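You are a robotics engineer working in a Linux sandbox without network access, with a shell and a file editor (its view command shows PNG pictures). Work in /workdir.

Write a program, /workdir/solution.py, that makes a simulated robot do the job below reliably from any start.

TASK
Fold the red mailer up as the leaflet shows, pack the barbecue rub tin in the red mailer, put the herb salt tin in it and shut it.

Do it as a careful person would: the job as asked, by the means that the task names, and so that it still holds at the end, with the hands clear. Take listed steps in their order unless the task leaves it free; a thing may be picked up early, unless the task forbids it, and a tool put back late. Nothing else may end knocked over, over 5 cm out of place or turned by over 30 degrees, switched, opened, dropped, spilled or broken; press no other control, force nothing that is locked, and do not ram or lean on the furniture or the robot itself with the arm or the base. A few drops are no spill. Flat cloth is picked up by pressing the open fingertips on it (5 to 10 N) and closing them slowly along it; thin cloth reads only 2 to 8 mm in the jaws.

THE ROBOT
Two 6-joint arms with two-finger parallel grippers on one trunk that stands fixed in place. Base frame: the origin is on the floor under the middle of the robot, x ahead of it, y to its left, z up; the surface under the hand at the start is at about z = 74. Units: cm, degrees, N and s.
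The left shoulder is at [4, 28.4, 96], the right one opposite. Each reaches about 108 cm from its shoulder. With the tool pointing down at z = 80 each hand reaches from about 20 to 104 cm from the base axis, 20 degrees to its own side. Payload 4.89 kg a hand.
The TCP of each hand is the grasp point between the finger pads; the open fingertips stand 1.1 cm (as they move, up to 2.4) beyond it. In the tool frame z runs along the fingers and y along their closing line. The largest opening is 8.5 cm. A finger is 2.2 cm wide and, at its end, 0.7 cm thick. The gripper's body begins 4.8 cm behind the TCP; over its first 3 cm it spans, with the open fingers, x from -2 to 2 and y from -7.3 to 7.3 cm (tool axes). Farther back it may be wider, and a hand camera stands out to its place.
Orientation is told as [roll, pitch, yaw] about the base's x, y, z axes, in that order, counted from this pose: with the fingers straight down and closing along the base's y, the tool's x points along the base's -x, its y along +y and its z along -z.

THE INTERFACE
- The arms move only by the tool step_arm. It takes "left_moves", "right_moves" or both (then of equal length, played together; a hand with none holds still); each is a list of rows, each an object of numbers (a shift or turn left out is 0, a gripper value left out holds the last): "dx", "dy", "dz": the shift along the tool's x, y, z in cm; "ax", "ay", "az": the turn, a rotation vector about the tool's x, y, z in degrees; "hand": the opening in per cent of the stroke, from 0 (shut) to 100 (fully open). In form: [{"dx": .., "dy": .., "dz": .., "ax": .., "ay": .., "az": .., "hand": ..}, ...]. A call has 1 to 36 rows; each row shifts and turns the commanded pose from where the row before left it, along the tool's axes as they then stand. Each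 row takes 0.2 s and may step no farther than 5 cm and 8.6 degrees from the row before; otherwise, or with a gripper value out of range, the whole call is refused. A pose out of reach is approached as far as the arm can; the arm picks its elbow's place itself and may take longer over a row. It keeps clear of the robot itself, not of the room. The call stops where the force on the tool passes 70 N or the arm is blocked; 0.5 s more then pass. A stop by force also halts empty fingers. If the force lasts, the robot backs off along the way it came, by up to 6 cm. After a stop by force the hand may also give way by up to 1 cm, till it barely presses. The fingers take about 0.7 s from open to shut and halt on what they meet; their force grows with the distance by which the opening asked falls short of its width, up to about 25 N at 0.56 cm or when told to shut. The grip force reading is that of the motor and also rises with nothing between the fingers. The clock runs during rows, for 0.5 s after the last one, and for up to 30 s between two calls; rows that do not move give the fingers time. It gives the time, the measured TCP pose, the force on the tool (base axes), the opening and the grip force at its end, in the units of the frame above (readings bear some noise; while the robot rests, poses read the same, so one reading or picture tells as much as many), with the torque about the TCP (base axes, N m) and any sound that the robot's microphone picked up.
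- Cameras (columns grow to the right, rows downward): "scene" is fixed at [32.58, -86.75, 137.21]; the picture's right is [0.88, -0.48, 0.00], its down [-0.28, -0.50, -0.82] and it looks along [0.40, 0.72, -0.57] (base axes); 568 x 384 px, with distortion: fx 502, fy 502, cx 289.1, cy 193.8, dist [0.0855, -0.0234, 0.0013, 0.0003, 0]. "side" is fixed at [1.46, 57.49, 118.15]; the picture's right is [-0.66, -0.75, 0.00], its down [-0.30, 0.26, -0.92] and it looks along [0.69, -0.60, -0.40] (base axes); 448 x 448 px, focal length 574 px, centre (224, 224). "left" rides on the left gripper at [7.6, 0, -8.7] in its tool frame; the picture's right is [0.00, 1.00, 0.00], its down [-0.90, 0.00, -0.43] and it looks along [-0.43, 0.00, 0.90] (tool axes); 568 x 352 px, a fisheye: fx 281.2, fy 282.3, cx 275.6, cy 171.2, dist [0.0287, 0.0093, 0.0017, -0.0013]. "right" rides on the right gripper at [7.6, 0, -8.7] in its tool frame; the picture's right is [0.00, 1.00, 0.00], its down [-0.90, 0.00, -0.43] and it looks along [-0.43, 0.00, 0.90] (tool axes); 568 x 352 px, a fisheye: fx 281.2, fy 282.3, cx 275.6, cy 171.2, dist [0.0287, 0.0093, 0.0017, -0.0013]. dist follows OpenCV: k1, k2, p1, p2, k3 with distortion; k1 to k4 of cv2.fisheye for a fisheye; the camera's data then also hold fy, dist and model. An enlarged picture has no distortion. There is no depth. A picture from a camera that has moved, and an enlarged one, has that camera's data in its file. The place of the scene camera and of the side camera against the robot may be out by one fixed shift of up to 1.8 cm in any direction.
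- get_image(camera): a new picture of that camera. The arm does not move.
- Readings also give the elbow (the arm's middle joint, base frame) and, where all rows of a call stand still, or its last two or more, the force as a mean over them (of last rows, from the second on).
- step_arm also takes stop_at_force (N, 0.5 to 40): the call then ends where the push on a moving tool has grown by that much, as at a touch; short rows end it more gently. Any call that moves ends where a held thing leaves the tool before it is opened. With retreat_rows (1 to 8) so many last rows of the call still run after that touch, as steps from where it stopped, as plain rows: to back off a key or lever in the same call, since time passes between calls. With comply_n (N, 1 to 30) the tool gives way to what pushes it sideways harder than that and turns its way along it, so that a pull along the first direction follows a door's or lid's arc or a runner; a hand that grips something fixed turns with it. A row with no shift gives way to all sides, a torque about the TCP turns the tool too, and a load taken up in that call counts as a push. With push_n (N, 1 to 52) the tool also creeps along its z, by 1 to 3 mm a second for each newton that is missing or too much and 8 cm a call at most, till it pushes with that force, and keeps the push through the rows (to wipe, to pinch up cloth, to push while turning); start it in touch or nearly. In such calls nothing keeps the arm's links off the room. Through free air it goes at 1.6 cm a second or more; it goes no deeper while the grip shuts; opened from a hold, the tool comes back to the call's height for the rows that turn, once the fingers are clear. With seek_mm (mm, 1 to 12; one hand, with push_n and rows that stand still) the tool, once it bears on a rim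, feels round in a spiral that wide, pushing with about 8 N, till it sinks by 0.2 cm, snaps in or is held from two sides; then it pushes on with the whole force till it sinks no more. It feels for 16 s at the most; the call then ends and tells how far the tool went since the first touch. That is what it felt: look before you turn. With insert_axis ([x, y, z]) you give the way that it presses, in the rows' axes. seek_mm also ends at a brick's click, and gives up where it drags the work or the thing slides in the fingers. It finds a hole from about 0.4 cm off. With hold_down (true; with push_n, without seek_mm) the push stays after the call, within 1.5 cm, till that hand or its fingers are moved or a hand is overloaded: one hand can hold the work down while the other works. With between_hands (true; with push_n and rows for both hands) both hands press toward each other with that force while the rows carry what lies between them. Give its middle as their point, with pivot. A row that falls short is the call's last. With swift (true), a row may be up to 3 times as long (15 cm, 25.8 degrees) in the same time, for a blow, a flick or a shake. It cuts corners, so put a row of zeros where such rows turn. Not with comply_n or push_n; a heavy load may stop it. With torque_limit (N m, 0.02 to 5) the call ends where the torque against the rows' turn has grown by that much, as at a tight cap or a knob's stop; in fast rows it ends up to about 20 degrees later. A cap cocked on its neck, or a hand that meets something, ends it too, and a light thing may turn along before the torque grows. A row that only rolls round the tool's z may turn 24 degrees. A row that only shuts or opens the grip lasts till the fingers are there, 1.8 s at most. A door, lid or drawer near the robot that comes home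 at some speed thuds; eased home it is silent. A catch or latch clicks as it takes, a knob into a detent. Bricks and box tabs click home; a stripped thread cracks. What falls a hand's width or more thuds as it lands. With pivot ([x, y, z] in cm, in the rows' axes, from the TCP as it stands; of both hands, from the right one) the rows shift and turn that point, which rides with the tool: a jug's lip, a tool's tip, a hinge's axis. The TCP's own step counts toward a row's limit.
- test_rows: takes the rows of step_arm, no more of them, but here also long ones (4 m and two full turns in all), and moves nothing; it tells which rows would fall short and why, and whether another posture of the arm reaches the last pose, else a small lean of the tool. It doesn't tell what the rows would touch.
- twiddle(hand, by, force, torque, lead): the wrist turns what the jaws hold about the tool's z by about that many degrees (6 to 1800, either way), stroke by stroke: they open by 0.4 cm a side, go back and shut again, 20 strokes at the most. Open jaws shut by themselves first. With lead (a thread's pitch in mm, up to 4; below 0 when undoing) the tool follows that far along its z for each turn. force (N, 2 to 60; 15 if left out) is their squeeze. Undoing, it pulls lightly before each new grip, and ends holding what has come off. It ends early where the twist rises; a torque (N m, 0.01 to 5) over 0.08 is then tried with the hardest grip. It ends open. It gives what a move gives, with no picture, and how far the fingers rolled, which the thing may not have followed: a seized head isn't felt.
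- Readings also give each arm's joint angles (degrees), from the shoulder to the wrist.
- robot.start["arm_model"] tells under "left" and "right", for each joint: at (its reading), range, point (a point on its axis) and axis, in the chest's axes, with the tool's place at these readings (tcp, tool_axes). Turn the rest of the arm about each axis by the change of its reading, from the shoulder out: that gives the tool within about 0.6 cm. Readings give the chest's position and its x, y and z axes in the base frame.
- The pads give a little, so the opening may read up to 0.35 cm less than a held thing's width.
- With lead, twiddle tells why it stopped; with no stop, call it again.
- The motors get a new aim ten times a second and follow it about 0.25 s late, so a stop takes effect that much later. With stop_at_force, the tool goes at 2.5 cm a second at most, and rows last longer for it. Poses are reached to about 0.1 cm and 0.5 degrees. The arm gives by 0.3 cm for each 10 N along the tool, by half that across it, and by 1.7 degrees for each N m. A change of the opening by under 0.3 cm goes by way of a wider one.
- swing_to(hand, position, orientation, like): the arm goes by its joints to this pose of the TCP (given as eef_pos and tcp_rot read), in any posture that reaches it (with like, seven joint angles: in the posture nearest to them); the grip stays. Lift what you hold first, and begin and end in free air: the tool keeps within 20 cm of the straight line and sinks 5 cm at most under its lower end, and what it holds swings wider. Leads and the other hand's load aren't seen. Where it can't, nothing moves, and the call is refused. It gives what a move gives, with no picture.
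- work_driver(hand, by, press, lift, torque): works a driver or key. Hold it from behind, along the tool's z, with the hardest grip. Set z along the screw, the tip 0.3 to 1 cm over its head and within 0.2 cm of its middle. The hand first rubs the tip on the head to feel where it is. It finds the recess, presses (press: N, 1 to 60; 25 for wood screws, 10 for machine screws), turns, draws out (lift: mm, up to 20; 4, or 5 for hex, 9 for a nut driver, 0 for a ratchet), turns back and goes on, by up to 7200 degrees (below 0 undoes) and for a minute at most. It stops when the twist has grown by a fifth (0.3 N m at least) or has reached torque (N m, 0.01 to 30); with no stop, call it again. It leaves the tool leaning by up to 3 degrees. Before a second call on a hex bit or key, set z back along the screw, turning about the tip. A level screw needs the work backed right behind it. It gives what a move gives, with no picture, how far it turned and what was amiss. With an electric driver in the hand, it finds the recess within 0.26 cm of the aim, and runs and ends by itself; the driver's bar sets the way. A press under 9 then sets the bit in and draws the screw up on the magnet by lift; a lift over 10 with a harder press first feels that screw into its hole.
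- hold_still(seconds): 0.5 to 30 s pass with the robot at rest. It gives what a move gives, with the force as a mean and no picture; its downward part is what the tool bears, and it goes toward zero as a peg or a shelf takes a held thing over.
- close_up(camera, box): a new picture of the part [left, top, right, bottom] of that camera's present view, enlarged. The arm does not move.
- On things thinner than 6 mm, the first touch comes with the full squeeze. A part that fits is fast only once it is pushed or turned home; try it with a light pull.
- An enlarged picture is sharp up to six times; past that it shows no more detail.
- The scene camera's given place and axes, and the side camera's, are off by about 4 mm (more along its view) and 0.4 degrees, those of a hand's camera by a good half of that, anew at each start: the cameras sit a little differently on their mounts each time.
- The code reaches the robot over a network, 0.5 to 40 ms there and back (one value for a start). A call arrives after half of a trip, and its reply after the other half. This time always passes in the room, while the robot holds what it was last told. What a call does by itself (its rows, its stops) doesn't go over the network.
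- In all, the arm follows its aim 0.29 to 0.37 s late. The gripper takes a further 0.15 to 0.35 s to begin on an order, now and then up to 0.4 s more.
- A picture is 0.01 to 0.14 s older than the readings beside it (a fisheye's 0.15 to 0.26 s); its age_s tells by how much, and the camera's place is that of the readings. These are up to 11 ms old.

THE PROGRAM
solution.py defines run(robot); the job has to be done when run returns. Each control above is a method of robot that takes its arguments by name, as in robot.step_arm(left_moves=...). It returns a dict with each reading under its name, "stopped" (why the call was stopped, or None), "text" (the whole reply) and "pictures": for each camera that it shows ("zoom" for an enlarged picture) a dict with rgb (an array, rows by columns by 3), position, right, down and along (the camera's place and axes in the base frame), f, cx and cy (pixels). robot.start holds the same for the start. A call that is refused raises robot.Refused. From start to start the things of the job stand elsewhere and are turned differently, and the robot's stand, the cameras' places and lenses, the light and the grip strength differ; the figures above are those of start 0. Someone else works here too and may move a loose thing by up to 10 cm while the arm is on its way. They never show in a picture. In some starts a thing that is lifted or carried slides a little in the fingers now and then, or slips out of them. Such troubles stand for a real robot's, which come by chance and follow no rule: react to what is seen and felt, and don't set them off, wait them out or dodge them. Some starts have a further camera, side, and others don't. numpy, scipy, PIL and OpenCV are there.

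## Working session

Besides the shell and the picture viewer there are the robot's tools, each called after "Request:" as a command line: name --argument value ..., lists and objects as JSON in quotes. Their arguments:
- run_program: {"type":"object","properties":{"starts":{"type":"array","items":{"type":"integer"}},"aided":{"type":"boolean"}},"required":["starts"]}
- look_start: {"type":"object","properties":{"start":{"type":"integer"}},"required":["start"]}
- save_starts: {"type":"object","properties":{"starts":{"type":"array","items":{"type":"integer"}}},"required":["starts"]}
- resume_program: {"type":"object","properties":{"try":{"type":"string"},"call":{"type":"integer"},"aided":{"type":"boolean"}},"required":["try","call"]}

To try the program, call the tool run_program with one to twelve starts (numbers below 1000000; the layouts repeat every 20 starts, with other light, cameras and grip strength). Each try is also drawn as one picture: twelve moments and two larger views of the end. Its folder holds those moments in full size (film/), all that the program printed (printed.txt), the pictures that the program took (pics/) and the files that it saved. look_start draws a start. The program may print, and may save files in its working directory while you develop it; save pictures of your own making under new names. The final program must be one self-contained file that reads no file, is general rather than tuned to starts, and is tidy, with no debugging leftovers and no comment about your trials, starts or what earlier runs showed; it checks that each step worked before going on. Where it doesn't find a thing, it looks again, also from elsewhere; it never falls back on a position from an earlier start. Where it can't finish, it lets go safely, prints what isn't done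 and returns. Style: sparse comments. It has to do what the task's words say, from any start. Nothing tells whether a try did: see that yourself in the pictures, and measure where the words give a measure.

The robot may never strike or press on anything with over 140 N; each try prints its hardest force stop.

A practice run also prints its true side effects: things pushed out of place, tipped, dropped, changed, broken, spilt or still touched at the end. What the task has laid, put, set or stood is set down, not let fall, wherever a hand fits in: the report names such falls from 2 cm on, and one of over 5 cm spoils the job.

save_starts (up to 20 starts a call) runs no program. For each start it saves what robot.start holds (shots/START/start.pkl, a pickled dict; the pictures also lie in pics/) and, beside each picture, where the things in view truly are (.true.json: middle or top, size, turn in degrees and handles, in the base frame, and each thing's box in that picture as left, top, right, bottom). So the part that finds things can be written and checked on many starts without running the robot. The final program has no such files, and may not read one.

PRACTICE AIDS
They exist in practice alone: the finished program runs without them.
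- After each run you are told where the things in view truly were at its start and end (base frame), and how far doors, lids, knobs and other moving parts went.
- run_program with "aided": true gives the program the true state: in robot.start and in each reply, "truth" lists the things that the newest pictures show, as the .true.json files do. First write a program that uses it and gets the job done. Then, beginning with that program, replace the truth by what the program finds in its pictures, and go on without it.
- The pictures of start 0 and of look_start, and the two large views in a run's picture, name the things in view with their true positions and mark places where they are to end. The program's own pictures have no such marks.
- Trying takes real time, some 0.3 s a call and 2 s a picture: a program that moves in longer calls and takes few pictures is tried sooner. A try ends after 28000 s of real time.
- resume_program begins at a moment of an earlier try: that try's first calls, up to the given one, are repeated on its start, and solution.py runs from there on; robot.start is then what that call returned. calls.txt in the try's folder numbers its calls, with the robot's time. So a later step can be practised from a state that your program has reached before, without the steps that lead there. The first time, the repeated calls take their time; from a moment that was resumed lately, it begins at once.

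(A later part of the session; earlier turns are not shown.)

Request:
run_program --starts '[60,61,66,68,71,94,75,63]' --aided true

```text
start 60: the program ran to its end; ended at 844 s after 409 calls; force stops 0; side effects: none; picture: runs/050_start60/film.png
truly, at the start (base frame, cm): red mailer middle [63.5, -1.7, 74.1], turned 67.0 degrees; barbecue rub tin middle [73.7, 25.8, 74.9], turned 17.0 degrees; red mailer inside top [63.1, -1.6, 74.3], turned 67.0 degrees; herb salt tin middle [64.8, -34.4, 74.9], turned 94.0 degrees; red mailer right back ear middle [60.3, 13.2, 74.1], turned to 0.0 degrees (shut 90.0, open 0.0); red mailer right lid wing middle [51.9, 15.7, 74.1], turned to 0.0 degrees (shut 90.0, open 0.0); red mailer right outer wall middle [68.7, 10.7, 74.1], turned to -0.0 degrees (shut 90.0, open 0.0); red mailer right wall top middle [70.1, 13.9, 74.1], turned to 0.0 degrees (shut 90.0, open 0.0); red mailer left front ear middle [66.6, -16.6, 74.1], turned to -0.0 degrees (shut 90.0, open 0.0); red mailer right inner wall middle [71.4, 17.1, 74.1], turned to 0.0 degrees (shut 90.0, open 0.0); red mailer back wall middle [55.3, 1.7, 74.1], turned to -0.0 degrees (shut 90.0, open 0.0); red mailer lid middle [47.4, 5.1, 74.1], turned to -0.0 degrees (shut 90.0, open 0.0); red mailer left inner wall middle [55.5, -20.5, 74.1], turned to 0.0 degrees (shut 90.0, open 0.0); red mailer left wall top middle [56.9, -17.4, 74.1], turned to 0.0 degrees (shut 90.0, open 0.0); red mailer left outer wall middle [58.2, -14.2, 74.1], turned to -0.0 degrees (shut 90.0, open 0.0); red mailer tuck flap middle [39.8, 8.3, 74.1], turned to -0.0 degrees (shut 90.0, open 0.0)
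truly, at the end (base frame, cm): red mailer middle [58.6, 0.0, 74.1], turned -91.0 degrees; barbecue rub tin middle [59.3, 5.7, 75.2], turned 0.0 degrees; red mailer inside top [59.0, 0.0, 74.3], turned -91.0 degrees; herb salt tin middle [59.0, -2.7, 75.2], turned 180.0 degrees; red mailer left wall top middle [58.7, 10.0, 80.5], turned to 85.0 degrees (shut 90.0, open 0.0); red mailer right wall top middle [58.5, -10.1, 80.5], turned to 87.3 degrees (shut 90.0, open 0.0); red mailer left outer wall middle [58.7, 10.3, 77.3], turned to 89.6 degrees (shut 90.0, open 0.0); red mailer left back ear middle [61.8, 9.9, 77.1], turned to 89.5 degrees (shut 90.0, open 0.0); red mailer left lid wing middle [58.7, 9.2, 78.0], turned to 89.0 degrees (shut 90.0, open 0.0); red mailer right outer wall middle [58.5, -10.4, 77.3], turned to 89.6 degrees (shut 90.0, open 0.0); red mailer right back ear middle [61.6, -10.1, 77.1], turned to 89.5 degrees (shut 90.0, open 0.0); red mailer left inner wall middle [58.7, 9.6, 77.4], turned to 94.3 degrees (shut 90.0, open 0.0); red mailer right lid wing middle [58.5, -9.3, 78.0], turned to 89.0 degrees (shut 90.0, open 0.0); red mailer right inner wall middle [58.5, -9.7, 77.4], turned to 92.1 degrees (shut 90.0, open 0.0); red mailer left front ear middle [55.5, 10.0, 77.2], turned to 89.5 degrees (shut 90.0, open 0.0); red mailer right front ear middle [55.3, -10.0, 77.2], turned to 89.5 degrees (shut 90.0, open 0.0)
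truly, parts that move: red mailer right back ear turns from 90 (shut) to 0 (open) degrees: 0 at the start, -23 to 152.1 on the way, 89.5 at the end; red mailer right lid wing turns from 90 (shut) to 0 (open) degrees: 0 at the start, 0 to 145.1 on the way, 89 at the end; red mailer right outer wall turns from 90 (shut) to 0 (open) degrees: -0 at the start, -0.1 to 90.4 on the way, 89.6 at the end; red mailer right wall top turns from 90 (shut) to 0 (open) degrees: 0 at the start, 0 to 99.2 on the way, 87.3 at the end; red mailer left front ear turns from 90 (shut) to 0 (open) degrees: -0 at the start, -51.5 to 152.7 on the way, 89.5 at the end; red mailer right inner wall turns from 90 (shut) to 0 (open) degrees: 0 at the start, 0 to 109.4 on the way, 92.1 at the end; red mailer back wall turns from 90 (shut) to 0 (open) degrees: -0 at the start, -0.1 to 144.8 on the way, 91.2 at the end; red mailer lid turns from 90 (shut) to 0 (open) degrees: -0 at the start, -48.5 to 89.8 on the way, 89.8 at the end
Both tins are packed and the mailer is shut.

start 61: the program ran to its end; ended at 494 s after 249 calls; force stops 0; side effects: gift rub was dropped, not set down; barbecue rub tin was let fall 8 cm into its place; picture: runs/050_start61/film.png
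truly, at the start (base frame, cm): red mailer middle [69.5, -5.8, 74.1], turned -174.0 degrees; barbecue rub tin middle [65.2, 28.7, 74.9], turned -157.0 degrees; red mailer inside top [69.5, -6.2, 74.3], turned -174.0 degrees; herb salt tin middle [78.8, -40.3, 74.9], turned 120.0 degrees; red mailer right front ear middle [56.1, 1.5, 74.1], turned to -0.0 degrees (shut 90.0, open 0.0); red mailer front wall middle [68.6, 3.0, 74.1], turned to 0.0 degrees (shut 90.0, open 0.0); red mailer right outer wall middle [56.0, -7.2, 74.1], turned to -0.0 degrees (shut 90.0, open 0.0); red mailer right wall top middle [52.6, -7.5, 74.1], turned to -0.0 degrees (shut 90.0, open 0.0); red mailer right inner wall middle [49.2, -7.9, 74.1], turned to -0.0 degrees (shut 90.0, open 0.0); red mailer left front ear middle [81.0, 4.1, 74.1], turned to -0.0 degrees (shut 90.0, open 0.0); red mailer right back ear middle [57.9, -15.7, 74.1], turned to 0.0 degrees (shut 90.0, open 0.0); red mailer back wall middle [70.4, -14.5, 74.1], turned to -0.0 degrees (shut 90.0, open 0.0)
truly, at the end (base frame, cm): red mailer middle [58.2, -0.1, 74.1], turned -91.0 degrees; barbecue rub tin middle [59.6, 19.8, 74.9], turned 153.0 degrees; red mailer inside top [58.6, -0.1, 74.3], turned -91.0 degrees; herb salt tin middle [74.6, -44.0, 74.9], turned -180.0 degrees; red mailer tuck flap middle [70.2, -0.3, 92.8], turned to 2.4 degrees (shut 90.0, open 0.0); red mailer left lid wing middle [66.8, 11.3, 85.4], turned to 0.3 degrees (shut 90.0, open 0.0); red mailer right lid wing middle [66.4, -11.8, 85.4], turned to 0.2 degrees (shut 90.0, open 0.0); red mailer lid middle [66.6, -0.2, 85.3], turned to -24.5 degrees (shut 90.0, open 0.0); red mailer left wall top middle [58.4, 9.9, 80.5], turned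 to 89.6 degrees (shut 90.0, open 0.0); red mailer right wall top middle [58.1, -10.1, 80.5], turned to 87.1 degrees (shut 90.0, open 0.0); red mailer left back ear middle [61.6, 9.9, 77.3], turned to 89.5 degrees (shut 90.0, open 0.0); red mailer right back ear middle [61.3, -10.2, 77.3], turned to 89.5 degrees (shut 90.0, open 0.0); red mailer left outer wall middle [58.4, 10.3, 77.3], turned to 89.5 degrees (shut 90.0, open 0.0); red mailer left inner wall middle [58.4, 9.5, 77.4], turned to 89.8 degrees (shut 90.0, open 0.0); red mailer right outer wall middle [58.0, -10.5, 77.3], turned to 89.5 degrees (shut 90.0, open 0.0); red mailer right inner wall middle [58.1, -9.7, 77.4], turned to 92.2 degrees (shut 90.0, open 0.0)
truly, parts that move: red mailer right front ear turns from 90 (shut) to 0 (open) degrees: -0 at the start, -44.9 to 151.4 on the way, 89.5 at the end; red mailer front wall turns from 90 (shut) to 0 (open) degrees: 0 at the start, 0 to 151.1 on the way, 87.9 at the end; red mailer right outer wall turns from 90 (shut) to 0 (open) degrees: -0 at the start, -0.1 to 90.4 on the way, 89.5 at the end; red mailer right wall top turns from 90 (shut) to 0 (open) degrees: -0 at the start, -0 to 99.5 on the way, 87.1 at the end; red mailer right inner wall turns from 90 (shut) to 0 (open) degrees: -0 at the start, -0 to 110.1 on the way, 92.2 at the end; red mailer left front ear turns from 90 (shut) to 0 (open) degrees: -0 at the start, -44.9 to 152.7 on the way, 89.5 at the end; red mailer right back ear turns from 90 (shut) to 0 (open) degrees: 0 at the start, -13.9 to 152.5 on the way, 89.5 at the end; red mailer back wall turns from 90 (shut) to 0 (open) degrees: -0 at the start, -0.1 to 141.6 on the way, 87.6 at the end
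Stopped: the barbecue rub tin is not in sight. Not done: pack the barbecue rub tin, make room beside it, pack the herb salt tin, fold the left wing, fold the right wing, fold the tuck, shut the lid.

start 66: the program ran to its end; ended at 513 s after 242 calls; force stops 0; side effects: gift rub was dropped, not set down; barbecue rub tin was let fall 6 cm into its place; picture: runs/050_start66/film.png
truly, at the start (base frame, cm): red mailer middle [76.0, -17.8, 74.1], turned 38.0 degrees; barbecue rub tin middle [67.6, 15.7, 74.9], turned 169.0 degrees; red mailer inside top [75.8, -17.5, 74.3], turned 38.0 degrees; herb salt tin middle [60.1, -42.5, 74.9], turned -59.0 degrees; red mailer tuck flap middle [60.3, 2.6, 74.1], turned to -0.0 degrees (shut 90.0, open 0.0); red mailer left inner wall middle [59.8, -30.3, 74.1], turned to 0.0 degrees (shut 90.0, open 0.0); red mailer left wall top middle [62.6, -28.2, 74.1], turned to 0.0 degrees (shut 90.0, open 0.0); red mailer lid middle [65.4, -4.0, 74.1], turned to -0.0 degrees (shut 90.0, open 0.0); red mailer left front ear middle [71.4, -32.3, 74.1], turned to -0.0 degrees (shut 90.0, open 0.0); red mailer left outer wall middle [65.3, -26.1, 74.1], turned to -0.0 degrees (shut 90.0, open 0.0); red mailer left lid wing middle [56.2, -11.0, 74.1], turned to 0.0 degrees (shut 90.0, open 0.0); red mailer right lid wing middle [74.5, 3.1, 74.1], turned to 0.0 degrees (shut 90.0, open 0.0); red mailer left back ear middle [60.8, -18.6, 74.1], turned to 0.0 degrees (shut 90.0, open 0.0); red mailer back wall middle [70.6, -10.8, 74.1], turned to -0.0 degrees (shut 90.0, open 0.0); red mailer right back ear middle [80.6, -3.3, 74.1], turned to 0.0 degrees (shut 90.0, open 0.0); red mailer front wall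 middle [81.4, -24.8, 74.1], turned to 0.0 degrees (shut 90.0, open 0.0)
truly, at the end (base frame, cm): red mailer middle [62.0, -0.5, 74.1], turned -91.0 degrees; barbecue rub tin middle [62.6, 6.4, 77.0], turned 179.0 degrees; red mailer inside top [62.4, -0.5, 74.3], turned -91.0 degrees; herb salt tin middle [60.1, -42.5, 74.9], turned -59.0 degrees; red mailer right lid wing middle [70.3, -12.1, 85.4], turned to 0.3 degrees (shut 90.0, open 0.0); red mailer tuck flap middle [74.2, -0.7, 92.7], turned to 2.0 degrees (shut 90.0, open 0.0); red mailer left lid wing middle [70.7, 10.9, 85.4], turned to 0.2 degrees (shut 90.0, open 0.0); red mailer lid middle [70.5, -0.6, 85.3], turned to -24.4 degrees (shut 90.0, open 0.0); red mailer right wall top middle [61.9, -10.5, 80.5], turned to 86.6 degrees (shut 90.0, open 0.0); red mailer left wall top middle [62.2, 9.6, 80.5], turned to 85.7 degrees (shut 90.0, open 0.0); red mailer right back ear middle [65.1, -10.5, 77.3], turned to 89.5 degrees (shut 90.0, open 0.0); red mailer right outer wall middle [61.8, -10.8, 77.3], turned to 89.5 degrees (shut 90.0, open 0.0); red mailer right inner wall middle [61.9, -10.1, 77.4], turned to 92.8 degrees (shut 90.0, open 0.0); red mailer left back ear middle [65.5, 9.5, 77.3], turned to 89.5 degrees (shut 90.0, open 0.0); red mailer left outer wall middle [62.2, 9.9, 77.3], turned to 89.5 degrees (shut 90.0, open 0.0); red mailer left inner wall middle [62.2, 9.2, 77.4], turned to 93.6 degrees (shut 90.0, open 0.0)
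truly, parts that move: red mailer tuck flap turns from 90 (shut) to 0 (open) degrees: -0 at the start, -17.7 to 50.6 on the way, 2 at the end; red mailer left inner wall turns from 90 (shut) to 0 (open) degrees: 0 at the start, 0 to 108.6 on the way, 93.6 at the end; red mailer left wall top turns from 90 (shut) to 0 (open) degrees: 0 at the start, 0 to 99.5 on the way, 85.7 at the end; red mailer lid turns from 90 (shut) to 0 (open) degrees: -0 at the start, -46.2 to 5.1 on the way, -24.4 at the end; red mailer left front ear turns from 90 (shut) to 0 (open) degrees: -0 at the start, -52.8 to 151.9 on the way, 89.5 at the end; red mailer left outer wall turns from 90 (shut) to 0 (open) degrees: -0 at the start, -0.1 to 90.4 on the way, 89.5 at the end; red mailer left lid wing turns from 90 (shut) to 0 (open) degrees: 0 at the start, 0 to 0.3 on the way, 0.2 at the end; red mailer right lid wing turns from 90 (shut) to 0 (open) degrees: 0 at the start, 0 to 0.4 on the way, 0.3 at the end
Stopped: the barbecue rub tin is not in sight. Not done: pack the barbecue rub tin, make room beside it, pack the herb salt tin, fold the left wing, fold the right wing, fold the tuck, shut the lid.

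start 68: the program ran to its end; ended at 778 s after 376 calls; force stops 0; side effects: gift rub was dropped, not set down; barbecue rub tin was let fall 7 cm into its place; picture: runs/050_start68/film.png
truly, at the start (base frame, cm): red mailer middle [61.3, 6.5, 74.1], turned -104.0 degrees; barbecue rub tin middle [77.1, 29.3, 74.9], turned -129.0 degrees; red mailer inside top [61.7, 6.4, 74.3], turned -104.0 degrees; herb salt tin middle [83.6, -24.1, 74.9], turned 41.0 degrees; red mailer left inner wall middle [66.1, 26.3, 74.1], turned to 0.0 degrees (shut 90.0, open 0.0); red mailer left wall top middle [65.3, 23.0, 74.1], turned to 0.0 degrees (shut 90.0, open 0.0); red mailer left front ear middle [55.8, 20.7, 74.1], turned to -0.0 degrees (shut 90.0, open 0.0); red mailer left outer wall middle [64.4, 19.6, 74.1], turned to -0.0 degrees (shut 90.0, open 0.0); red mailer left back ear middle [72.6, 16.6, 74.1], turned to 0.0 degrees (shut 90.0, open 0.0); red mailer front wall middle [52.7, 8.5, 74.1], turned to 0.0 degrees (shut 90.0, open 0.0); red mailer left lid wing middle [81.0, 13.6, 74.1], turned to 0.0 degrees (shut 90.0, open 0.0); red mailer back wall middle [69.8, 4.4, 74.1], turned to -0.0 degrees (shut 90.0, open 0.0); red mailer lid middle [78.2, 2.4, 74.1], turned to -0.0 degrees (shut 90.0, open 0.0); red mailer right front ear middle [49.9, -3.6, 74.1], turned to -0.0 degrees (shut 90.0, open 0.0); red mailer right outer wall middle [58.1, -6.6, 74.1], turned to -0.0 degrees (shut 90.0, open 0.0)
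truly, at the end (base frame, cm): red mailer middle [58.8, 0.7, 74.1], turned -91.0 degrees; barbecue rub tin middle [59.1, 5.9, 75.2], turned -180.0 degrees; red mailer inside top [59.2, 0.7, 74.3], turned -91.0 degrees; herb salt tin middle [59.0, -1.9, 75.2], turned 0.0 degrees; red mailer left wall top middle [58.9, 10.7, 80.5], turned to 85.5 degrees (shut 90.0, open 0.0); red mailer right wall top middle [58.7, -9.4, 80.5], turned to 85.6 degrees (shut 90.0, open 0.0); red mailer left outer wall middle [58.9, 11.0, 77.3], turned to 89.6 degrees (shut 90.0, open 0.0); red mailer left back ear middle [62.0, 10.6, 77.1], turned to 89.5 degrees (shut 90.0, open 0.0); red mailer left lid wing middle [59.0, 9.9, 78.0], turned to 89.0 degrees (shut 90.0, open 0.0); red mailer left inner wall middle [58.9, 10.3, 77.4], turned to 93.9 degrees (shut 90.0, open 0.0); red mailer left front ear middle [55.7, 10.7, 77.2], turned to 89.5 degrees (shut 90.0, open 0.0); red mailer right outer wall middle [58.7, -9.7, 77.3], turned to 89.6 degrees (shut 90.0, open 0.0); red mailer right back ear middle [61.8, -9.4, 77.1], turned to 89.5 degrees (shut 90.0, open 0.0); red mailer right lid wing middle [58.8, -8.6, 78.0], turned to 89.0 degrees (shut 90.0, open 0.0); red mailer right inner wall middle [58.7, -9.0, 77.4], turned to 93.8 degrees (shut 90.0, open 0.0); red mailer right front ear middle [55.5, -9.3, 77.2], turned to 89.5 degrees (shut 90.0, open 0.0)
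truly, parts that move: red mailer left inner wall turns from 90 (shut) to 0 (open) degrees: 0 at the start, 0 to 108.1 on the way, 93.9 at the end; red mailer left wall top turns from 90 (shut) to 0 (open) degrees: 0 at the start, 0 to 99.1 on the way, 85.5 at the end; red mailer left front ear turns from 90 (shut) to 0 (open) degrees: -0 at the start, -54.5 to 152.3 on the way, 89.5 at the end; red mailer left outer wall turns from 90 (shut) to 0 (open) degrees: -0 at the start, -0.1 to 90.4 on the way, 89.6 at the end; red mailer left back ear turns from 90 (shut) to 0 (open) degrees: 0 at the start, -9 to 152.3 on the way, 89.5 at the end; red mailer front wall turns from 90 (shut) to 0 (open) degrees: 0 at the start, 0 to 153.7 on the way, 88.3 at the end; red mailer left lid wing turns from 90 (shut) to 0 (open) degrees: 0 at the start, 0 to 146.1 on the way, 89 at the end; red mailer back wall turns from 90 (shut) to 0 (open) degrees: -0 at the start, -0.1 to 139.3 on the way, 91.2 at the end
Both tins are packed and the mailer is shut.

start 71: the program ran to its end; ended at 884 s after 421 calls; force stops 0; side effects: none; picture: runs/050_start71/film.png
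truly, at the start (base frame, cm): red mailer middle [65.9, 5.4, 74.1], turned 129.0 degrees; barbecue rub tin middle [78.7, 39.1, 74.9], turned -121.0 degrees; red mailer inside top [65.6, 5.2, 74.3], turned 129.0 degrees; herb salt tin middle [65.9, -23.6, 74.9], turned -55.0 degrees; red mailer left lid wing middle [59.5, -14.5, 74.1], turned to 0.0 degrees (shut 90.0, open 0.0); red mailer left back ear middle [67.0, -9.7, 74.1], turned to 0.0 degrees (shut 90.0, open 0.0); red mailer lid middle [52.3, -5.5, 74.1], turned to -0.0 degrees (shut 90.0, open 0.0); red mailer right front ear middle [64.9, 20.6, 74.1], turned to -0.0 degrees (shut 90.0, open 0.0); red mailer back wall middle [59.1, -0.1, 74.1], turned to -0.0 degrees (shut 90.0, open 0.0); red mailer left outer wall middle [74.4, -5.1, 74.1], turned to -0.0 degrees (shut 90.0, open 0.0); red mailer left wall top middle [76.6, -7.8, 74.1], turned to 0.0 degrees (shut 90.0, open 0.0); red mailer tuck flap middle [45.9, -10.6, 74.1], turned to -0.0 degrees (shut 90.0, open 0.0); red mailer left inner wall middle [78.7, -10.5, 74.1], turned to 0.0 degrees (shut 90.0, open 0.0); red mailer right inner wall middle [53.2, 21.4, 74.1], turned to 0.0 degrees (shut 90.0, open 0.0); red mailer right wall top middle [55.3, 18.7, 74.1], turned to 0.0 degrees (shut 90.0, open 0.0); red mailer right outer wall middle [57.5, 16.0, 74.1], turned to -0.0 degrees (shut 90.0, open 0.0)
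truly, at the end (base frame, cm): red mailer middle [58.0, 0.3, 74.1], turned -91.0 degrees; barbecue rub tin middle [58.3, 6.4, 75.2], turned 176.0 degrees; red mailer inside top [58.4, 0.3, 74.3], turned -91.0 degrees; herb salt tin middle [56.8, 0.9, 75.2], turned -3.0 degrees; red mailer left wall top middle [58.3, 10.3, 80.5], turned to 86.7 degrees (shut 90.0, open 0.0); red mailer right wall top middle [57.8, -9.7, 80.5], turned to 85.9 degrees (shut 90.0, open 0.0); red mailer left lid wing middle [58.0, 9.5, 78.9], turned to 88.8 degrees (shut 90.0, open 0.0); red mailer left outer wall middle [58.3, 10.6, 77.3], turned to 89.6 degrees (shut 90.0, open 0.0); red mailer right lid wing middle [57.5, -9.0, 78.9], turned to 88.8 degrees (shut 90.0, open 0.0); red mailer right outer wall middle [57.8, -10.1, 77.3], turned to 89.6 degrees (shut 90.0, open 0.0); red mailer left back ear middle [61.4, 10.2, 77.1], turned to 89.5 degrees (shut 90.0, open 0.0); red mailer right back ear middle [60.9, -9.8, 77.1], turned to 89.5 degrees (shut 90.0, open 0.0); red mailer left inner wall middle [58.3, 9.9, 77.4], turned to 92.6 degrees (shut 90.0, open 0.0); red mailer right inner wall middle [57.8, -9.4, 77.4], turned to 93.5 degrees (shut 90.0, open 0.0); red mailer left front ear middle [55.1, 10.4, 77.2], turned to 89.5 degrees (shut 90.0, open 0.0); red mailer right front ear middle [54.6, -9.7, 77.2], turned to 89.5 degrees (shut 90.0, open 0.0)
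truly, parts that move: red mailer left lid wing turns from 90 (shut) to 0 (open) degrees: 0 at the start, 0 to 143.3 on the way, 88.8 at the end; red mailer left back ear turns from 90 (shut) to 0 (open) degrees: 0 at the start, -14.5 to 151.9 on the way, 89.5 at the end; red mailer lid turns from 90 (shut) to 0 (open) degrees: -0 at the start, -46.7 to 81.4 on the way, 81.2 at the end; red mailer right front ear turns from 90 (shut) to 0 (open) degrees: -0 at the start, -47.9 to 152.5 on the way, 89.5 at the end; red mailer back wall turns from 90 (shut) to 0 (open) degrees: -0 at the start, -0.1 to 141.9 on the way, 91.2 at the end; red mailer left outer wall turns from 90 (shut) to 0 (open) degrees: -0 at the start, -0.1 to 90.4 on the way, 89.6 at the end; red mailer left wall top turns from 90 (shut) to 0 (open) degrees: 0 at the start, 0 to 98.9 on the way, 86.7 at the end; red mailer tuck flap turns from 90 (shut) to 0 (open) degrees: -0 at the start, -21.5 to 105 on the way, 97.1 at the end
Both tins are packed and the mailer is shut.

start 94: the program ran to its end; ended at 567 s after 293 calls; force stops 0; side effects: gift salt was dropped, not set down; herb salt tin was let fall 6 cm into its place; picture: runs/050_start94/film.png
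truly, at the start (base frame, cm): red mailer middle [58.7, 15.0, 74.1], turned -155.0 degrees; barbecue rub tin middle [59.3, 34.0, 74.9], turned -34.0 degrees; red mailer inside top [58.9, 14.7, 74.3], turned -155.0 degrees; herb salt tin middle [64.5, -27.6, 74.9], turned -111.0 degrees; red mailer left front ear middle [66.4, 28.1, 74.1], turned to -0.0 degrees (shut 90.0, open 0.0); red mailer front wall middle [55.0, 23.0, 74.1], turned to 0.0 degrees (shut 90.0, open 0.0); red mailer left outer wall middle [70.9, 20.7, 74.1], turned to -0.0 degrees (shut 90.0, open 0.0); red mailer left wall top middle [74.1, 22.2, 74.1], turned to 0.0 degrees (shut 90.0, open 0.0); red mailer left inner wall middle [77.2, 23.6, 74.1], turned to 0.0 degrees (shut 90.0, open 0.0); red mailer right front ear middle [43.7, 17.6, 74.1], turned to -0.0 degrees (shut 90.0, open 0.0); red mailer tuck flap middle [69.5, -8.3, 74.1], turned to -0.0 degrees (shut 90.0, open 0.0); red mailer left back ear middle [73.7, 12.4, 74.1], turned to 0.0 degrees (shut 90.0, open 0.0); mailer leaflet middle [92.8, -26.6, 87.3], turned -95.0 degrees; red mailer right lid wing middle [55.6, -5.7, 74.1], turned to 0.0 degrees (shut 90.0, open 0.0); red mailer back wall middle [62.4, 7.0, 74.1], turned to -0.0 degrees (shut 90.0, open 0.0); red mailer right outer wall middle [46.5, 9.3, 74.1], turned to -0.0 degrees (shut 90.0, open 0.0)
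truly, at the end (base frame, cm): red mailer middle [58.3, 0.0, 74.1], turned -91.0 degrees; barbecue rub tin middle [58.8, 5.3, 75.2], turned 0.0 degrees; red mailer inside top [58.7, 0.0, 74.3], turned -91.0 degrees; herb salt tin middle [57.7, -16.7, 74.9], turned -175.0 degrees; red mailer tuck flap middle [70.6, -0.3, 92.6], turned to 2.4 degrees (shut 90.0, open 0.0); red mailer right lid wing middle [66.6, -11.7, 85.3], turned to 0.2 degrees (shut 90.0, open 0.0); red mailer left lid wing middle [67.1, 11.3, 85.3], turned to 0.2 degrees (shut 90.0, open 0.0); red mailer lid middle [66.8, -0.2, 85.3], turned to -25.7 degrees (shut 90.0, open 0.0); red mailer left wall top middle [58.5, 10.0, 80.5], turned to 88.7 degrees (shut 90.0, open 0.0); red mailer right wall top middle [58.0, -10.1, 80.5], turned to 89.2 degrees (shut 90.0, open 0.0); red mailer right back ear middle [61.3, -10.1, 77.3], turned to 89.5 degrees (shut 90.0, open 0.0); red mailer left back ear middle [61.8, 9.9, 77.3], turned to 89.5 degrees (shut 90.0, open 0.0); red mailer left outer wall middle [58.5, 10.3, 77.3], turned to 89.5 degrees (shut 90.0, open 0.0); red mailer right outer wall middle [58.0, -10.4, 77.3], turned to 89.5 degrees (shut 90.0, open 0.0); red mailer left inner wall middle [58.5, 9.6, 77.4], turned to 90.7 degrees (shut 90.0, open 0.0); red mailer right inner wall middle [58.0, -9.7, 77.4], turned to 90.2 degrees (shut 90.0, open 0.0)
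truly, parts that move: red mailer left front ear turns from 90 (shut) to 0 (open) degrees: -0 at the start, -49.7 to 152.6 on the way, 89.5 at the end; red mailer front wall turns from 90 (shut) to 0 (open) degrees: 0 at the start, 0 to 152.4 on the way, 88.2 at the end; red mailer left outer wall turns from 90 (shut) to 0 (open) degrees: -0 at the start, -0.1 to 90.4 on the way, 89.5 at the end; red mailer left wall top turns from 90 (shut) to 0 (open) degrees: 0 at the start, 0 to 99.4 on the way, 88.7 at the end; red mailer left inner wall turns from 90 (shut) to 0 (open) degrees: 0 at the start, 0 to 108.1 on the way, 90.7 at the end; red mailer right front ear turns from 90 (shut) to 0 (open) degrees: -0 at the start, -49.7 to 152 on the way, 89.5 at the end; red mailer tuck flap turns from 90 (shut) to 0 (open) degrees: -0 at the start, -18 to 49.9 on the way, 2.4 at the end; red mailer left back ear turns from 90 (shut) to 0 (open) degrees: 0 at the start, -14.8 to 152.1 on the way, 89.5 at the end
Stopped: the herb salt tin is not in sight. Not done: pack the herb salt tin, fold the left wing, fold the right wing, fold the tuck, shut the lid.

start 75: the program ran to its end; ended at 597 s after 292 calls; force stops 0; side effects: gift salt was dropped, not set down; herb salt tin was let fall 8 cm into its place; picture: runs/050_start75/film.png
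truly, at the start (base frame, cm): red mailer middle [57.6, 13.2, 74.1], turned -52.0 degrees; barbecue rub tin middle [72.4, 50.3, 74.9], turned 1.0 degrees; red mailer inside top [57.9, 13.5, 74.3], turned -52.0 degrees; herb salt tin middle [66.0, -36.6, 74.9], turned -179.0 degrees; red mailer left lid wing middle [64.2, 33.1, 74.1], turned to 0.0 degrees (shut 90.0, open 0.0); red mailer tuck flap middle [77.8, 29.1, 74.1], turned to -0.0 degrees (shut 90.0, open 0.0); red mailer lid middle [71.3, 24.0, 74.1], turned to -0.0 degrees (shut 90.0, open 0.0); red mailer left back ear middle [56.7, 28.4, 74.1], turned to 0.0 degrees (shut 90.0, open 0.0); red mailer right front ear middle [58.5, -1.9, 74.1], turned to -0.0 degrees (shut 90.0, open 0.0); red mailer back wall middle [64.5, 18.7, 74.1], turned to -0.0 degrees (shut 90.0, open 0.0); red mailer right inner wall middle [70.2, -2.8, 74.1], turned to 0.0 degrees (shut 90.0, open 0.0); red mailer right wall top middle [68.1, -0.1, 74.1], turned to 0.0 degrees (shut 90.0, open 0.0); red mailer right outer wall middle [65.9, 2.6, 74.1], turned to -0.0 degrees (shut 90.0, open 0.0); red mailer left outer wall middle [49.2, 23.8, 74.1], turned to -0.0 degrees (shut 90.0, open 0.0); red mailer left wall top middle [47.1, 26.6, 74.1], turned to 0.0 degrees (shut 90.0, open 0.0); red mailer right lid wing middle [78.4, 15.0, 74.1], turned to 0.0 degrees (shut 90.0, open 0.0)
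truly, at the end (base frame, cm): red mailer middle [57.7, -0.1, 74.1], turned -94.0 degrees; barbecue rub tin middle [58.4, 5.0, 75.2], turned -2.0 degrees; red mailer inside top [58.1, -0.1, 74.3], turned -94.0 degrees; herb salt tin middle [57.4, -2.3, 75.2], turned -180.0 degrees; red mailer tuck flap middle [69.4, -0.8, 92.9], turned to 1.8 degrees (shut 90.0, open 0.0); red mailer right lid wing middle [65.2, -12.1, 85.4], turned to 0.6 degrees (shut 90.0, open 0.0); red mailer left lid wing middle [66.6, 10.9, 85.4], turned to 0.2 degrees (shut 90.0, open 0.0); red mailer lid middle [65.9, -0.6, 85.4], turned to -24.7 degrees (shut 90.0, open 0.0); red mailer left wall top middle [58.3, 9.9, 80.5], turned to 88.7 degrees (shut 90.0, open 0.0); red mailer right wall top middle [57.1, -10.1, 80.5], turned to 87.6 degrees (shut 90.0, open 0.0); red mailer left back ear middle [61.5, 9.7, 77.2], turned to 89.5 degrees (shut 90.0, open 0.0); red mailer right back ear middle [60.3, -10.3, 77.2], turned to 89.5 degrees (shut 90.0, open 0.0); red mailer left outer wall middle [58.3, 10.3, 77.3], turned to 89.5 degrees (shut 90.0, open 0.0); red mailer left inner wall middle [58.3, 9.5, 77.4], turned to 90.7 degrees (shut 90.0, open 0.0); red mailer right outer wall middle [57.0, -10.4, 77.3], turned to 89.5 degrees (shut 90.0, open 0.0); red mailer right inner wall middle [57.1, -9.7, 77.4], turned to 91.8 degrees (shut 90.0, open 0.0)
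truly, parts that move: red mailer left lid wing turns from 90 (shut) to 0 (open) degrees: 0 at the start, 0 to 0.3 on the way, 0.2 at the end; red mailer tuck flap turns from 90 (shut) to 0 (open) degrees: -0 at the start, -17.8 to 51.8 on the way, 1.8 at the end; red mailer lid turns from 90 (shut) to 0 (open) degrees: -0 at the start, -48.1 to 5.1 on the way, -24.7 at the end; red mailer left back ear turns from 90 (shut) to 0 (open) degrees: 0 at the start, -19.9 to 151.3 on the way, 89.5 at the end; red mailer right front ear turns from 90 (shut) to 0 (open) degrees: -0 at the start, -54.9 to 152.3 on the way, 89.5 at the end; red mailer back wall turns from 90 (shut) to 0 (open) degrees: -0 at the start, -0.1 to 143.6 on the way, 88.7 at the end; red mailer right inner wall turns from 90 (shut) to 0 (open) degrees: 0 at the start, 0 to 102.5 on the way, 91.8 at the end; red mailer right wall top turns from 90 (shut) to 0 (open) degrees: 0 at the start, -0.1 to 99.5 on the way, 87.6 at the end
Stopped: the herb salt tin is not in sight. Not done: pack the herb salt tin, fold the left wing, fold the right wing, fold the tuck, shut the lid.

start 63: the program ran to its end; ended at 693 s after 334 calls; force stops 0; side effects: gift rub was dropped, not set down; barbecue rub tin was let fall 8 cm into its place; picture: runs/050_start63/film.png
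truly, at the start (base frame, cm): red mailer middle [55.0, -6.8, 74.1], turned -157.0 degrees; barbecue rub tin middle [75.6, 20.0, 74.9], turned 163.0 degrees; red mailer inside top [55.1, -7.2, 74.3], turned -157.0 degrees; herb salt tin middle [69.7, -36.8, 74.9], turned 42.0 degrees; red mailer right lid wing middle [51.1, -27.4, 74.1], turned to 0.0 degrees (shut 90.0, open 0.0); red mailer lid middle [61.7, -22.9, 74.1], turned to -0.0 degrees (shut 90.0, open 0.0); red mailer tuck flap middle [64.9, -30.6, 74.1], turned to -0.0 degrees (shut 90.0, open 0.0); red mailer right back ear middle [46.8, -19.7, 74.1], turned to 0.0 degrees (shut 90.0, open 0.0); red mailer back wall middle [58.4, -15.0, 74.1], turned to -0.0 degrees (shut 90.0, open 0.0); red mailer right outer wall middle [42.5, -12.1, 74.1], turned to -0.0 degrees (shut 90.0, open 0.0); red mailer right wall top middle [39.3, -13.4, 74.1], turned to -0.0 degrees (shut 90.0, open 0.0); red mailer right inner wall middle [36.1, -14.7, 74.1], turned to -0.0 degrees (shut 90.0, open 0.0); red mailer left lid wing middle [72.3, -18.5, 74.1], turned to 0.0 degrees (shut 90.0, open 0.0); red mailer left front ear middle [63.1, 6.0, 74.1], turned to -0.0 degrees (shut 90.0, open 0.0); red mailer left back ear middle [69.8, -10.0, 74.1], turned to 0.0 degrees (shut 90.0, open 0.0); red mailer front wall middle [51.6, 1.2, 74.1], turned to 0.0 degrees (shut 90.0, open 0.0)
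truly, at the end (base frame, cm): red mailer middle [57.8, 0.5, 74.1], turned -91.0 degrees; barbecue rub tin middle [58.3, -5.4, 75.2], turned 178.0 degrees; red mailer inside top [58.2, 0.5, 74.3], turned -91.0 degrees; herb salt tin middle [57.8, 2.9, 75.2], turned -1.0 degrees; red mailer left wall top middle [58.0, 10.6, 80.5], turned to 87.3 degrees (shut 90.0, open 0.0); red mailer right wall top middle [57.6, -9.5, 80.5], turned to 85.6 degrees (shut 90.0, open 0.0); red mailer left outer wall middle [58.0, 10.9, 77.3], turned to 89.6 degrees (shut 90.0, open 0.0); red mailer left back ear middle [61.1, 10.5, 77.1], turned to 89.5 degrees (shut 90.0, open 0.0); red mailer left lid wing middle [58.1, 9.8, 78.0], turned to 89.0 degrees (shut 90.0, open 0.0); red mailer left inner wall middle [58.0, 10.2, 77.4], turned to 92.0 degrees (shut 90.0, open 0.0); red mailer right outer wall middle [57.6, -9.8, 77.3], turned to 89.6 degrees (shut 90.0, open 0.0); red mailer right back ear middle [60.7, -9.5, 77.1], turned to 89.5 degrees (shut 90.0, open 0.0); red mailer left front ear middle [54.8, 10.6, 77.2], turned to 89.5 degrees (shut 90.0, open 0.0); red mailer right lid wing middle [57.7, -8.7, 78.0], turned to 89.0 degrees (shut 90.0, open 0.0); red mailer right inner wall middle [57.6, -9.1, 77.4], turned to 93.8 degrees (shut 90.0, open 0.0); red mailer right front ear middle [54.4, -9.4, 77.2], turned to 89.5 degrees (shut 90.0, open 0.0)
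truly, parts that move: red mailer right lid wing turns from 90 (shut) to 0 (open) degrees: 0 at the start, 0 to 147.6 on the way, 89 at the end; red mailer lid turns from 90 (shut) to 0 (open) degrees: -0 at the start, -47.9 to 89.8 on the way, 89.8 at the end; red mailer tuck flap turns from 90 (shut) to 0 (open) degrees: -0 at the start, -26 to 110.3 on the way, 89.8 at the end; red mailer right back ear turns from 90 (shut) to 0 (open) degrees: 0 at the start, -17.9 to 151.6 on the way, 89.5 at the end; red mailer back wall turns from 90 (shut) to 0 (open) degrees: -0 at the start, -0 to 142.9 on the way, 91.2 at the end; red mailer right outer wall turns from 90 (shut) to 0 (open) degrees: -0 at the start, -0.1 to 90.4 on the way, 89.6 at the end; red mailer right wall top turns from 90 (shut) to 0 (open) degrees: -0 at the start, -0 to 99.6 on the way, 85.6 at the end; red mailer right inner wall turns from 90 (shut) to 0 (open) degrees: -0 at the start, -0 to 109.4 on the way, 93.8 at the end
Both tins are packed and the mailer is shut.
```

```bash
cd /workdir; for s in 60 61 66 68 71 94 75 63; do echo "== $s"; awk '/## raise the back/{f=1} /## turn the/{f=0} f' runs/050_start$s/log.txt | grep -E '^## |look' | cut -c1-110 | sed 's/ err .*\] [-0-9.]* / /' | tr '\n' '|'; echo; done; awk '/injected drop/{f=1} f' runs/050_start71/log.txt | grep -E '^## |# true|tin|set_down|pick|carry|shut|look' | cut -c1-190 | grep -v "^## fold" | head -70
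```

```text
== 60
## raise the back wall|## FAILED Failed('injected stop')| 133 251s views_from:442<look:483 (62.4, -5.6, 0.0) b=46.9 l=0.2 Lfe=-25.1 Lo=0.0 Rfe=-24.8 l0.01 r0.02|# 135 look 4.0s mis 0.004 [62.24 -7.44] -0.6 b=47(0) f=114(88) b=48(47) l=-2(0) t=2(2) | 139 271s views_from:442<look:483   l0.01 r0.02|# 141 look 1.0s mis 0.001 [62.24 -7.69] -0.6 f=88(86) b=48(46) l=-2(0) t=2(2) Lfe=-25(-|## raise the back wall| 153 309s views_from:442<look:483   l0.01 r0.02|# 155 look 1.0s mis 0.006 [62.37 -7.76] -0.6 f=87(85) b=78(80) l=-14(-25) t=-18(2) Lfe=|## fold the right ears in|
== 61
## raise the back wall|## FAILED Failed('injected stop')| 98 183s views_from:442<look:483   l0.02 r0.02|# 100 look 1.4s mis 0.003 [61.69  6.06] 179.9 f=84(80) b=49(48) l=3(1) t=-5(3) Lfe=-23(|## raise the back wall| 112 222s views_from:442<look:483   l0.02 r0.02|# 114 look 1.5s mis 0.002 [61.69  6.06] 179.9 f=82(80) b=78(78) l=-14(-24) t=-20(3) Lfe|## fold the right ears in|
== 66
## raise the back wall|## FAILED Failed('injected stop')| 91 194s views_from:442<look:483   l0.00 r0.00|# 93 look 1.2s mis 0.003 [63.63 -5.52] 3.4 f=84(79) b=49(48) l=3(1) t=-7(3) Lfe=-30(-27)|## raise the back wall| 105 233s views_from:442<look:483   l0.00 r0.00|# 107 look 1.1s mis 0.002 [63.63 -5.65] 3.4 f=85(79) b=78(79) l=-17(-23) t=-6(2) Lfe=-30|## fold the right ears in|
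== 68
## raise the back wall|## FAILED Failed('injected stop')| 121 249s views_from:442<look:483 (60.1, 8.1, -178.0) b=47.1 l=0.0 Lfe=-27.2 l0.00 r0.00|# 123 look 5.2s mis 0.004 [59.78  9.84] -177.6 b=46(0) f=121(86) b=48(47) t=5(2) Lfe=-30| 127 270s views_from:442<look:483   l0.00 r0.00|# 129 look 1.0s mis 0.002 [59.9   9.72] -178.2 f=86(86) b=48(46) t=5(2) Lfe=-30(-27) Rf|## raise the back wall| 141 308s views_from:442<look:483   l0.00 r0.00|# 143 look 1.2s mis 0.003 [60.09  9.65] -178.2 f=84(86) b=78(77) l=-24(-22) t=16(2) Lfe|## fold the right ears in|
== 71
## raise the back wall|## FAILED Failed('injected stop')| 106 206s views_from:442<look:483   l0.00 r0.00|# 108 look 1.6s mis 0.003 [60.71  7.16] -178.4 f=80(79) b=49(47) l=3(1) t=-8(3) Lfe=-24|## raise the back wall| 120 246s views_from:442<look:483   l0.00 r0.00|# 122 look 1.2s mis 0.003 [60.83  6.97] -177.8 f=78(79) b=78(78) l=-14(-24) t=-18(3) Lfe|## fold the right ears in|
== 94
## raise the back wall|## FAILED Failed('injected stop')| 91 181s views_from:442<look:483   l0.01 r0.01|# 93 look 1.5s mis 0.002 [54.93  5.42] 175.1 f=80(80) b=49(48) t=2(3) Lfe=-26(-26) Rfe=-|## raise the back wall| 105 219s views_from:442<look:483   l0.01 r0.01|# 107 look 1.1s mis 0.002 [55.06  5.54] 175.1 f=81(80) b=78(78) l=-24(-25) t=7(3) Lfe=-2|## fold the right ears in|
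== 75
## raise the back wall|## FAILED Failed('injected stop')| 90 192s views_from:442<look:483 (56.2, -8.7, 2.0) b=48.6 Lfe=-26.9 Rfe=-27.0 l0.00 r0.00|# 92 look 5.2s mis 0.003 [ 56.09 -10.57] 2.4 b=48(0) f=106(88) b=48(49) t=0(2) Lfe=-29(-| 96 214s views_from:442<look:483   l0.00 r0.00|# 98 look 1.1s mis 0.002 [ 55.97 -10.88] 2.4 f=91(87) b=48(46) t=1(2) Lfe=-29(-27) Rfe=-|## raise the back wall| 110 253s views_from:442<look:483   l0.00 r0.00|# 112 look 1.6s mis 0.002 [ 56.03 -10.94] 2.4 f=92(87) b=78(79) l=-24(-24) t=10(2) Lfe=-|## fold the right ears in|
== 63
## raise the back wall|## FAILED Failed('injected stop')| 98 189s views_from:442<look:483   l0.00 r0.00|# 100 look 1.1s mis 0.003 [49.3   5.37] 177.7 f=83(79) b=49(48) l=3(0) t=-6(3) Lfe=-22(|## raise the back wall| 112 226s views_from:442<look:483   l0.00 r0.00|# 114 look 0.9s mis 0.002 [49.42  5.37] 177.7 f=82(79) b=78(79) l=-24(-24) t=10(3) Lfe=|## fold the right ears in|
## FAILED Failed('injected drop')
# 277 tin herb [ 57.51 -13.84] 177 err [-0.19 -0.14] -0
# true {'name': 'herb salt tin', 'centre': [57.7, -13.7, 74.9], 'size': [8.4, 5.4, 1.9], 'yaw': -3.0, 'tilt': 0, 'foot_top_z': [74.0, 75.9]}
 278 557s views_from:442<look:483   l0.02 r0.01
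# 280 look 0.8s mis 0.017 [57.75  0.31] -92.1 err [0.15 0.01] -0.1 f=91(88) b=90(86) l=-30(-25) t=2(2) Lfe=90(90) Lbe=91(90) Lo=90(90) Lt=90(87) Li=90(93) Rfe=90(90) Rbe=94(90) Ro=89(90) Rt=
## pack the herb salt tin
 288 577s views_from:442<look:483   l0.03 r0.01
# 290 look 0.9s mis 0.014 [58.32  9.16] -92.4 err [ 0.32 -0.04] -0.4 f=91(89) b=90(86) l=-29(-24) t=2(2) Lfe=90(90) Lbe=91(90) Lo=90(90) Lt=90(87) Li=90(93) Rfe=90(90) Rbe=94(90) Ro=89(90) R
## pack the herb salt tin
 291 581s pick:816<pack:884   l0.03 r8.27
# 292 tin herb [ 57.6  -13.72] 177 err [-0.1  -0.02] 0
# true {'name': 'herb salt tin', 'centre': [57.7, -13.7, 74.9], 'size': [8.4, 5.4, 1.9], 'yaw': -3.0, 'tilt': 0, 'foot_top_z': [74.0, 75.9]}
 293 582s pick:816<pack:884   l0.03 r8.27
# 294 tin herb [ 53.01 -18.85] 177 err [0.01 0.05] -0
# true {'name': 'herb salt tin', 'centre': [53.0, -18.9, 74.9], 'size': [8.4, 5.4, 1.9], 'yaw': -3.0, 'tilt': 0, 'foot_top_z': [74.0, 75.9]}
 295 585s pick:816<pack:884   l0.03 r8.27
# 296 tin herb [ 52.94 -18.96] 177 err [-0.06 -0.06] -0
# true {'name': 'herb salt tin', 'centre': [53.0, -18.9, 74.9], 'size': [8.4, 5.4, 1.9], 'yaw': -3.0, 'tilt': 0, 'foot_top_z': [74.0, 75.9]}
 297 587s pick:816<pack:884   l0.03 r8.27
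# 298 tin herb [ 52.97 -18.9 ] 177 err [-0.03 -0.  ] 0
# true {'name': 'herb salt tin', 'centre': [53.0, -18.9, 74.9], 'size': [8.4, 5.4, 1.9], 'yaw': -3.0, 'tilt': 0, 'foot_top_z': [74.0, 75.9]}
 299 588s pick:828<pack:884   l0.03 r8.27
 300 590s pick:829<pack:884   l0.03 r8.27
 301 591s pick:831<pack:884   l0.03 r5.39
 302 593s carry:846<pack:888   l0.03 r5.39
 304 597s carry:846<pack:892   l0.03 r5.39
 305 599s set_down:841<pack:893   l0.03 r5.39
 306 600s set_down:842<pack:893   l0.03 r6.39
 307 602s see_tin:855<pack:894   l0.03 r6.39
# 308 tin herb [59.4  9.9] 0 err [ 0.7 -0.2] 1
# true {'name': 'herb salt tin', 'centre': [58.7, 10.1, 76.4], 'size': [8.4, 5.4, 1.9], 'yaw': -1.0, 'tilt': 26, 'foot_top_z': [74.3, 78.4]}
 309 605s views_from:442<look:483   l0.03 r0.00
# 311 look 0.8s mis 0.002 [58.32  9.22] -92.4 err [0.32 0.02] -0.4 f=91(89) b=90(86) l=-29(-24) t=2(2) Lfe=90(90) Lbe=91(90) Lo=90(90) Lt=90(87) Li=90(93) Rfe=90(90) Rbe=94(90) Ro=89(90) Rt=
## turn the mailer to the robot
 319 625s views_from:442<look:483   l0.00 r0.00
# 321 look 0.9s mis 0.017 [58.12  0.12] -90.0 err [0.33 0.02] 0.0 f=91(90) b=90(86) l=-29(-24) t=2(2) Lfe=90(90) Lbe=91(90) Lo=90(90) Lt=90(87) Li=90(93) Rfe=90(90) Rbe=94(90) Ro=89(90) Rt=9
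 336 664s views_from:442<look:483   l0.01 r0.00
# 338 look 1.2s mis 0.002 [58.25  0.06] -90.6 err [ 0.25 -0.14] -0.6 f=91(90) b=90(91) l=-18(-21) t=-6(-3) Lfe=90(90) Lbe=91(90) Lw=86(85) Lo=90(90) Lt=90(87) Li=90(93) Rfe=90(90) Rbe=94(90)
 353 703s views_from:442<look:483   l0.00 r0.00
# 355 look 1.0s mis 0.002 [58.25 -0.06] -90.8 err [ 0.05 -0.06] 0.2 f=91(89) b=90(91) l=-18(-20) t=-2(-3) Lfe=90(90) Lbe=91(90) Lw=86(85) Lo=90(90) Lt=90(87) Li=90(93) Rfe=90(90) Rbe=94(90) 
 365 730s views_from:442<look:483   l0.00 r0.00
# 367 look 1.3s mis 0.005 [59.06  0.12] -90.6 err [ 0.06 -0.08] 0.4 f=91(89) b=90(91) l=6(3) t=52(57) Lfe=90(90) Lbe=91(90) Lw=86(85) Lo=90(90) Lt=90(87) Li=90(93) Rfe=90(90) Rbe=94(90) Rw=8
## shut the lid
 368 736s approach:515<shut:972   l0.00 r7.03
 370 739s shut:974<act:1123 (59.0, 0.2, -90.0) l=43.2 t=82.0 Lw=87.9 Rw=87.9 l0.00 r4.33[-1 -1  3]
 371 740s shut:974<act:1123 (59.2, 0.2, -90.0)  l0.00 r4.38[-2 -2  4]
 372 744s shut:976<act:1123 (59.1, 0.2, -90.0) t=84.8 l0.00[3 0 2] r4.38[-1 -1  3]
 373 748s shut:978<act:1123 (59.0, 0.3, -90.0) l=67.0 t=105.0 l0.00 r3.76[-2  0  2]
 374 750s shut:979<act:1123 (58.9, 0.2, -90.0) l=69.7 t=103.2 l0.00 r5.07
 375 752s shut:980<act:1123  l=81.4 t=97.0 l0.00 r5.29[ 4 -1 19]
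 376 760s shut:981<act:1123   l0.00 r5.29[ 5 -1 19]
 377 762s shut:983<act:1123 (58.8, 0.2, -90.0)  l0.00 r4.96
 378 765s shut:984<act:1123   l0.00 r4.96
 379 770s views_from:442<look:483   l0.00 r0.00
# 381 look 0.8s mis 0.006 [58.69  0.  ] -90.6 err [-0.11 -0.2 ] -0.6 f=91(89) b=90(91) l=83(81) t=93(97) Lfe=90(90) Lbe=91(90) Lw=86(89) Lo=90(90) Lt=90(87) Li=90(93) Rfe=90(90) Rbe=94(90) R
## shut the lid
 382 776s approach:515<shut:972   l0.00 r5.05
 384 778s shut:979<act:1123   l0.00 r5.05
 385 780s shut:980<act:1123   l0.00 r5.05[ 0 -1  3]
 386 789s shut:981<act:1123 (58.4, 0.2, -91.0)  l0.00 r5.05[1 1 4]
 387 790s shut:983<act:1123 (58.3, 0.2, -91.0)  l0.00 r5.03
 388 794s shut:984<act:1123   l0.00 r5.03
 389 798s views_from:442<look:483   l0.00 r0.01
# 391 look 1.0s mis 0.006 [58.31 -0.12] -90.9 err [ 0.01 -0.33] 0.1 f=91(89) b=90(91) l=83(81) t=92(97) Lfe=90(90) Lbe=91(90) Lw=86(89) Lo=90(90) Lt=90(87) Li=90(93) Rfe=90(90) Rbe=94(90) Rw
## shut the lid
 392 804s approach:515<shut:972   l0.00 r5.09
 394 807s shut:979<act:1123   l0.00 r5.09
 395 808s shut:980<act:1123   l0.00 r5.34[ 2 -5 15]
 396 817s shut:981<act:1123 (58.3, 0.3, -91.0)  l0.00 r5.34[ 2 -4 15]
 397 818s shut:983<act:1123   l0.00 r5.10
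```

```bash
cd /workdir; for s in 61 66 94 75; do grep -n "# true" runs/050_start$s/log.txt | tail -1 | cut -c1-300; ls runs/050_start$s/v*.png | tail -14 | sed 's/.*v//; s/.png//' | tr '\n' ' '; echo; done; python3 - <<'E'
import glob
from PIL import Image, ImageDraw
im=Image.new('RGB',(4*426,2*264))
for c,s in enumerate((61,66,94,75)):
    fs=sorted(glob.glob(f'/workdir/runs/050_start{s}/v*.png'))
    for r,f in enumerate((fs[-4],fs[-3])):
        p=Image.open(f).resize((426,264)); ImageDraw.Draw(p).text((4,4),f[-20:],fill=(0,0,255)); im.paste(p,(c*426,r*264))
im.save('/tmp/chk.png')
E
```

```text
256:# true {'name': 'barbecue rub tin', 'centre': [59.6, 19.8, 74.9], 'size': [8.4, 5.4, 1.9], 'yaw': 153.0, 'tilt': 180, 'foot_top_z': [74.0, 75.9]}
197 221 222 224 226 231 239 240 242 243 245 246 248 249 
246:# true {'name': 'barbecue rub tin', 'centre': [62.6, 6.4, 77.0], 'size': [8.4, 5.4, 1.9], 'yaw': 179.0, 'tilt': 90, 'foot_top_z': [74.3, 79.7]}
190 214 215 217 219 224 232 233 235 236 238 239 241 242 
309:# true {'name': 'herb salt tin', 'centre': [57.7, -16.7, 74.9], 'size': [8.4, 5.4, 1.9], 'yaw': -175.0, 'tilt': 180, 'foot_top_z': [74.0, 75.9]}
263 265 266 268 270 275 283 284 286 287 289 290 292 293 
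305:# true {'name': 'herb salt tin', 'centre': [57.4, -2.3, 75.2], 'size': [8.4, 5.4, 1.9], 'yaw': -180.0, 'tilt': 180, 'foot_top_z': [74.3, 76.2]}
262 264 265 267 269 274 282 283 285 286 288 289 291 292 
```

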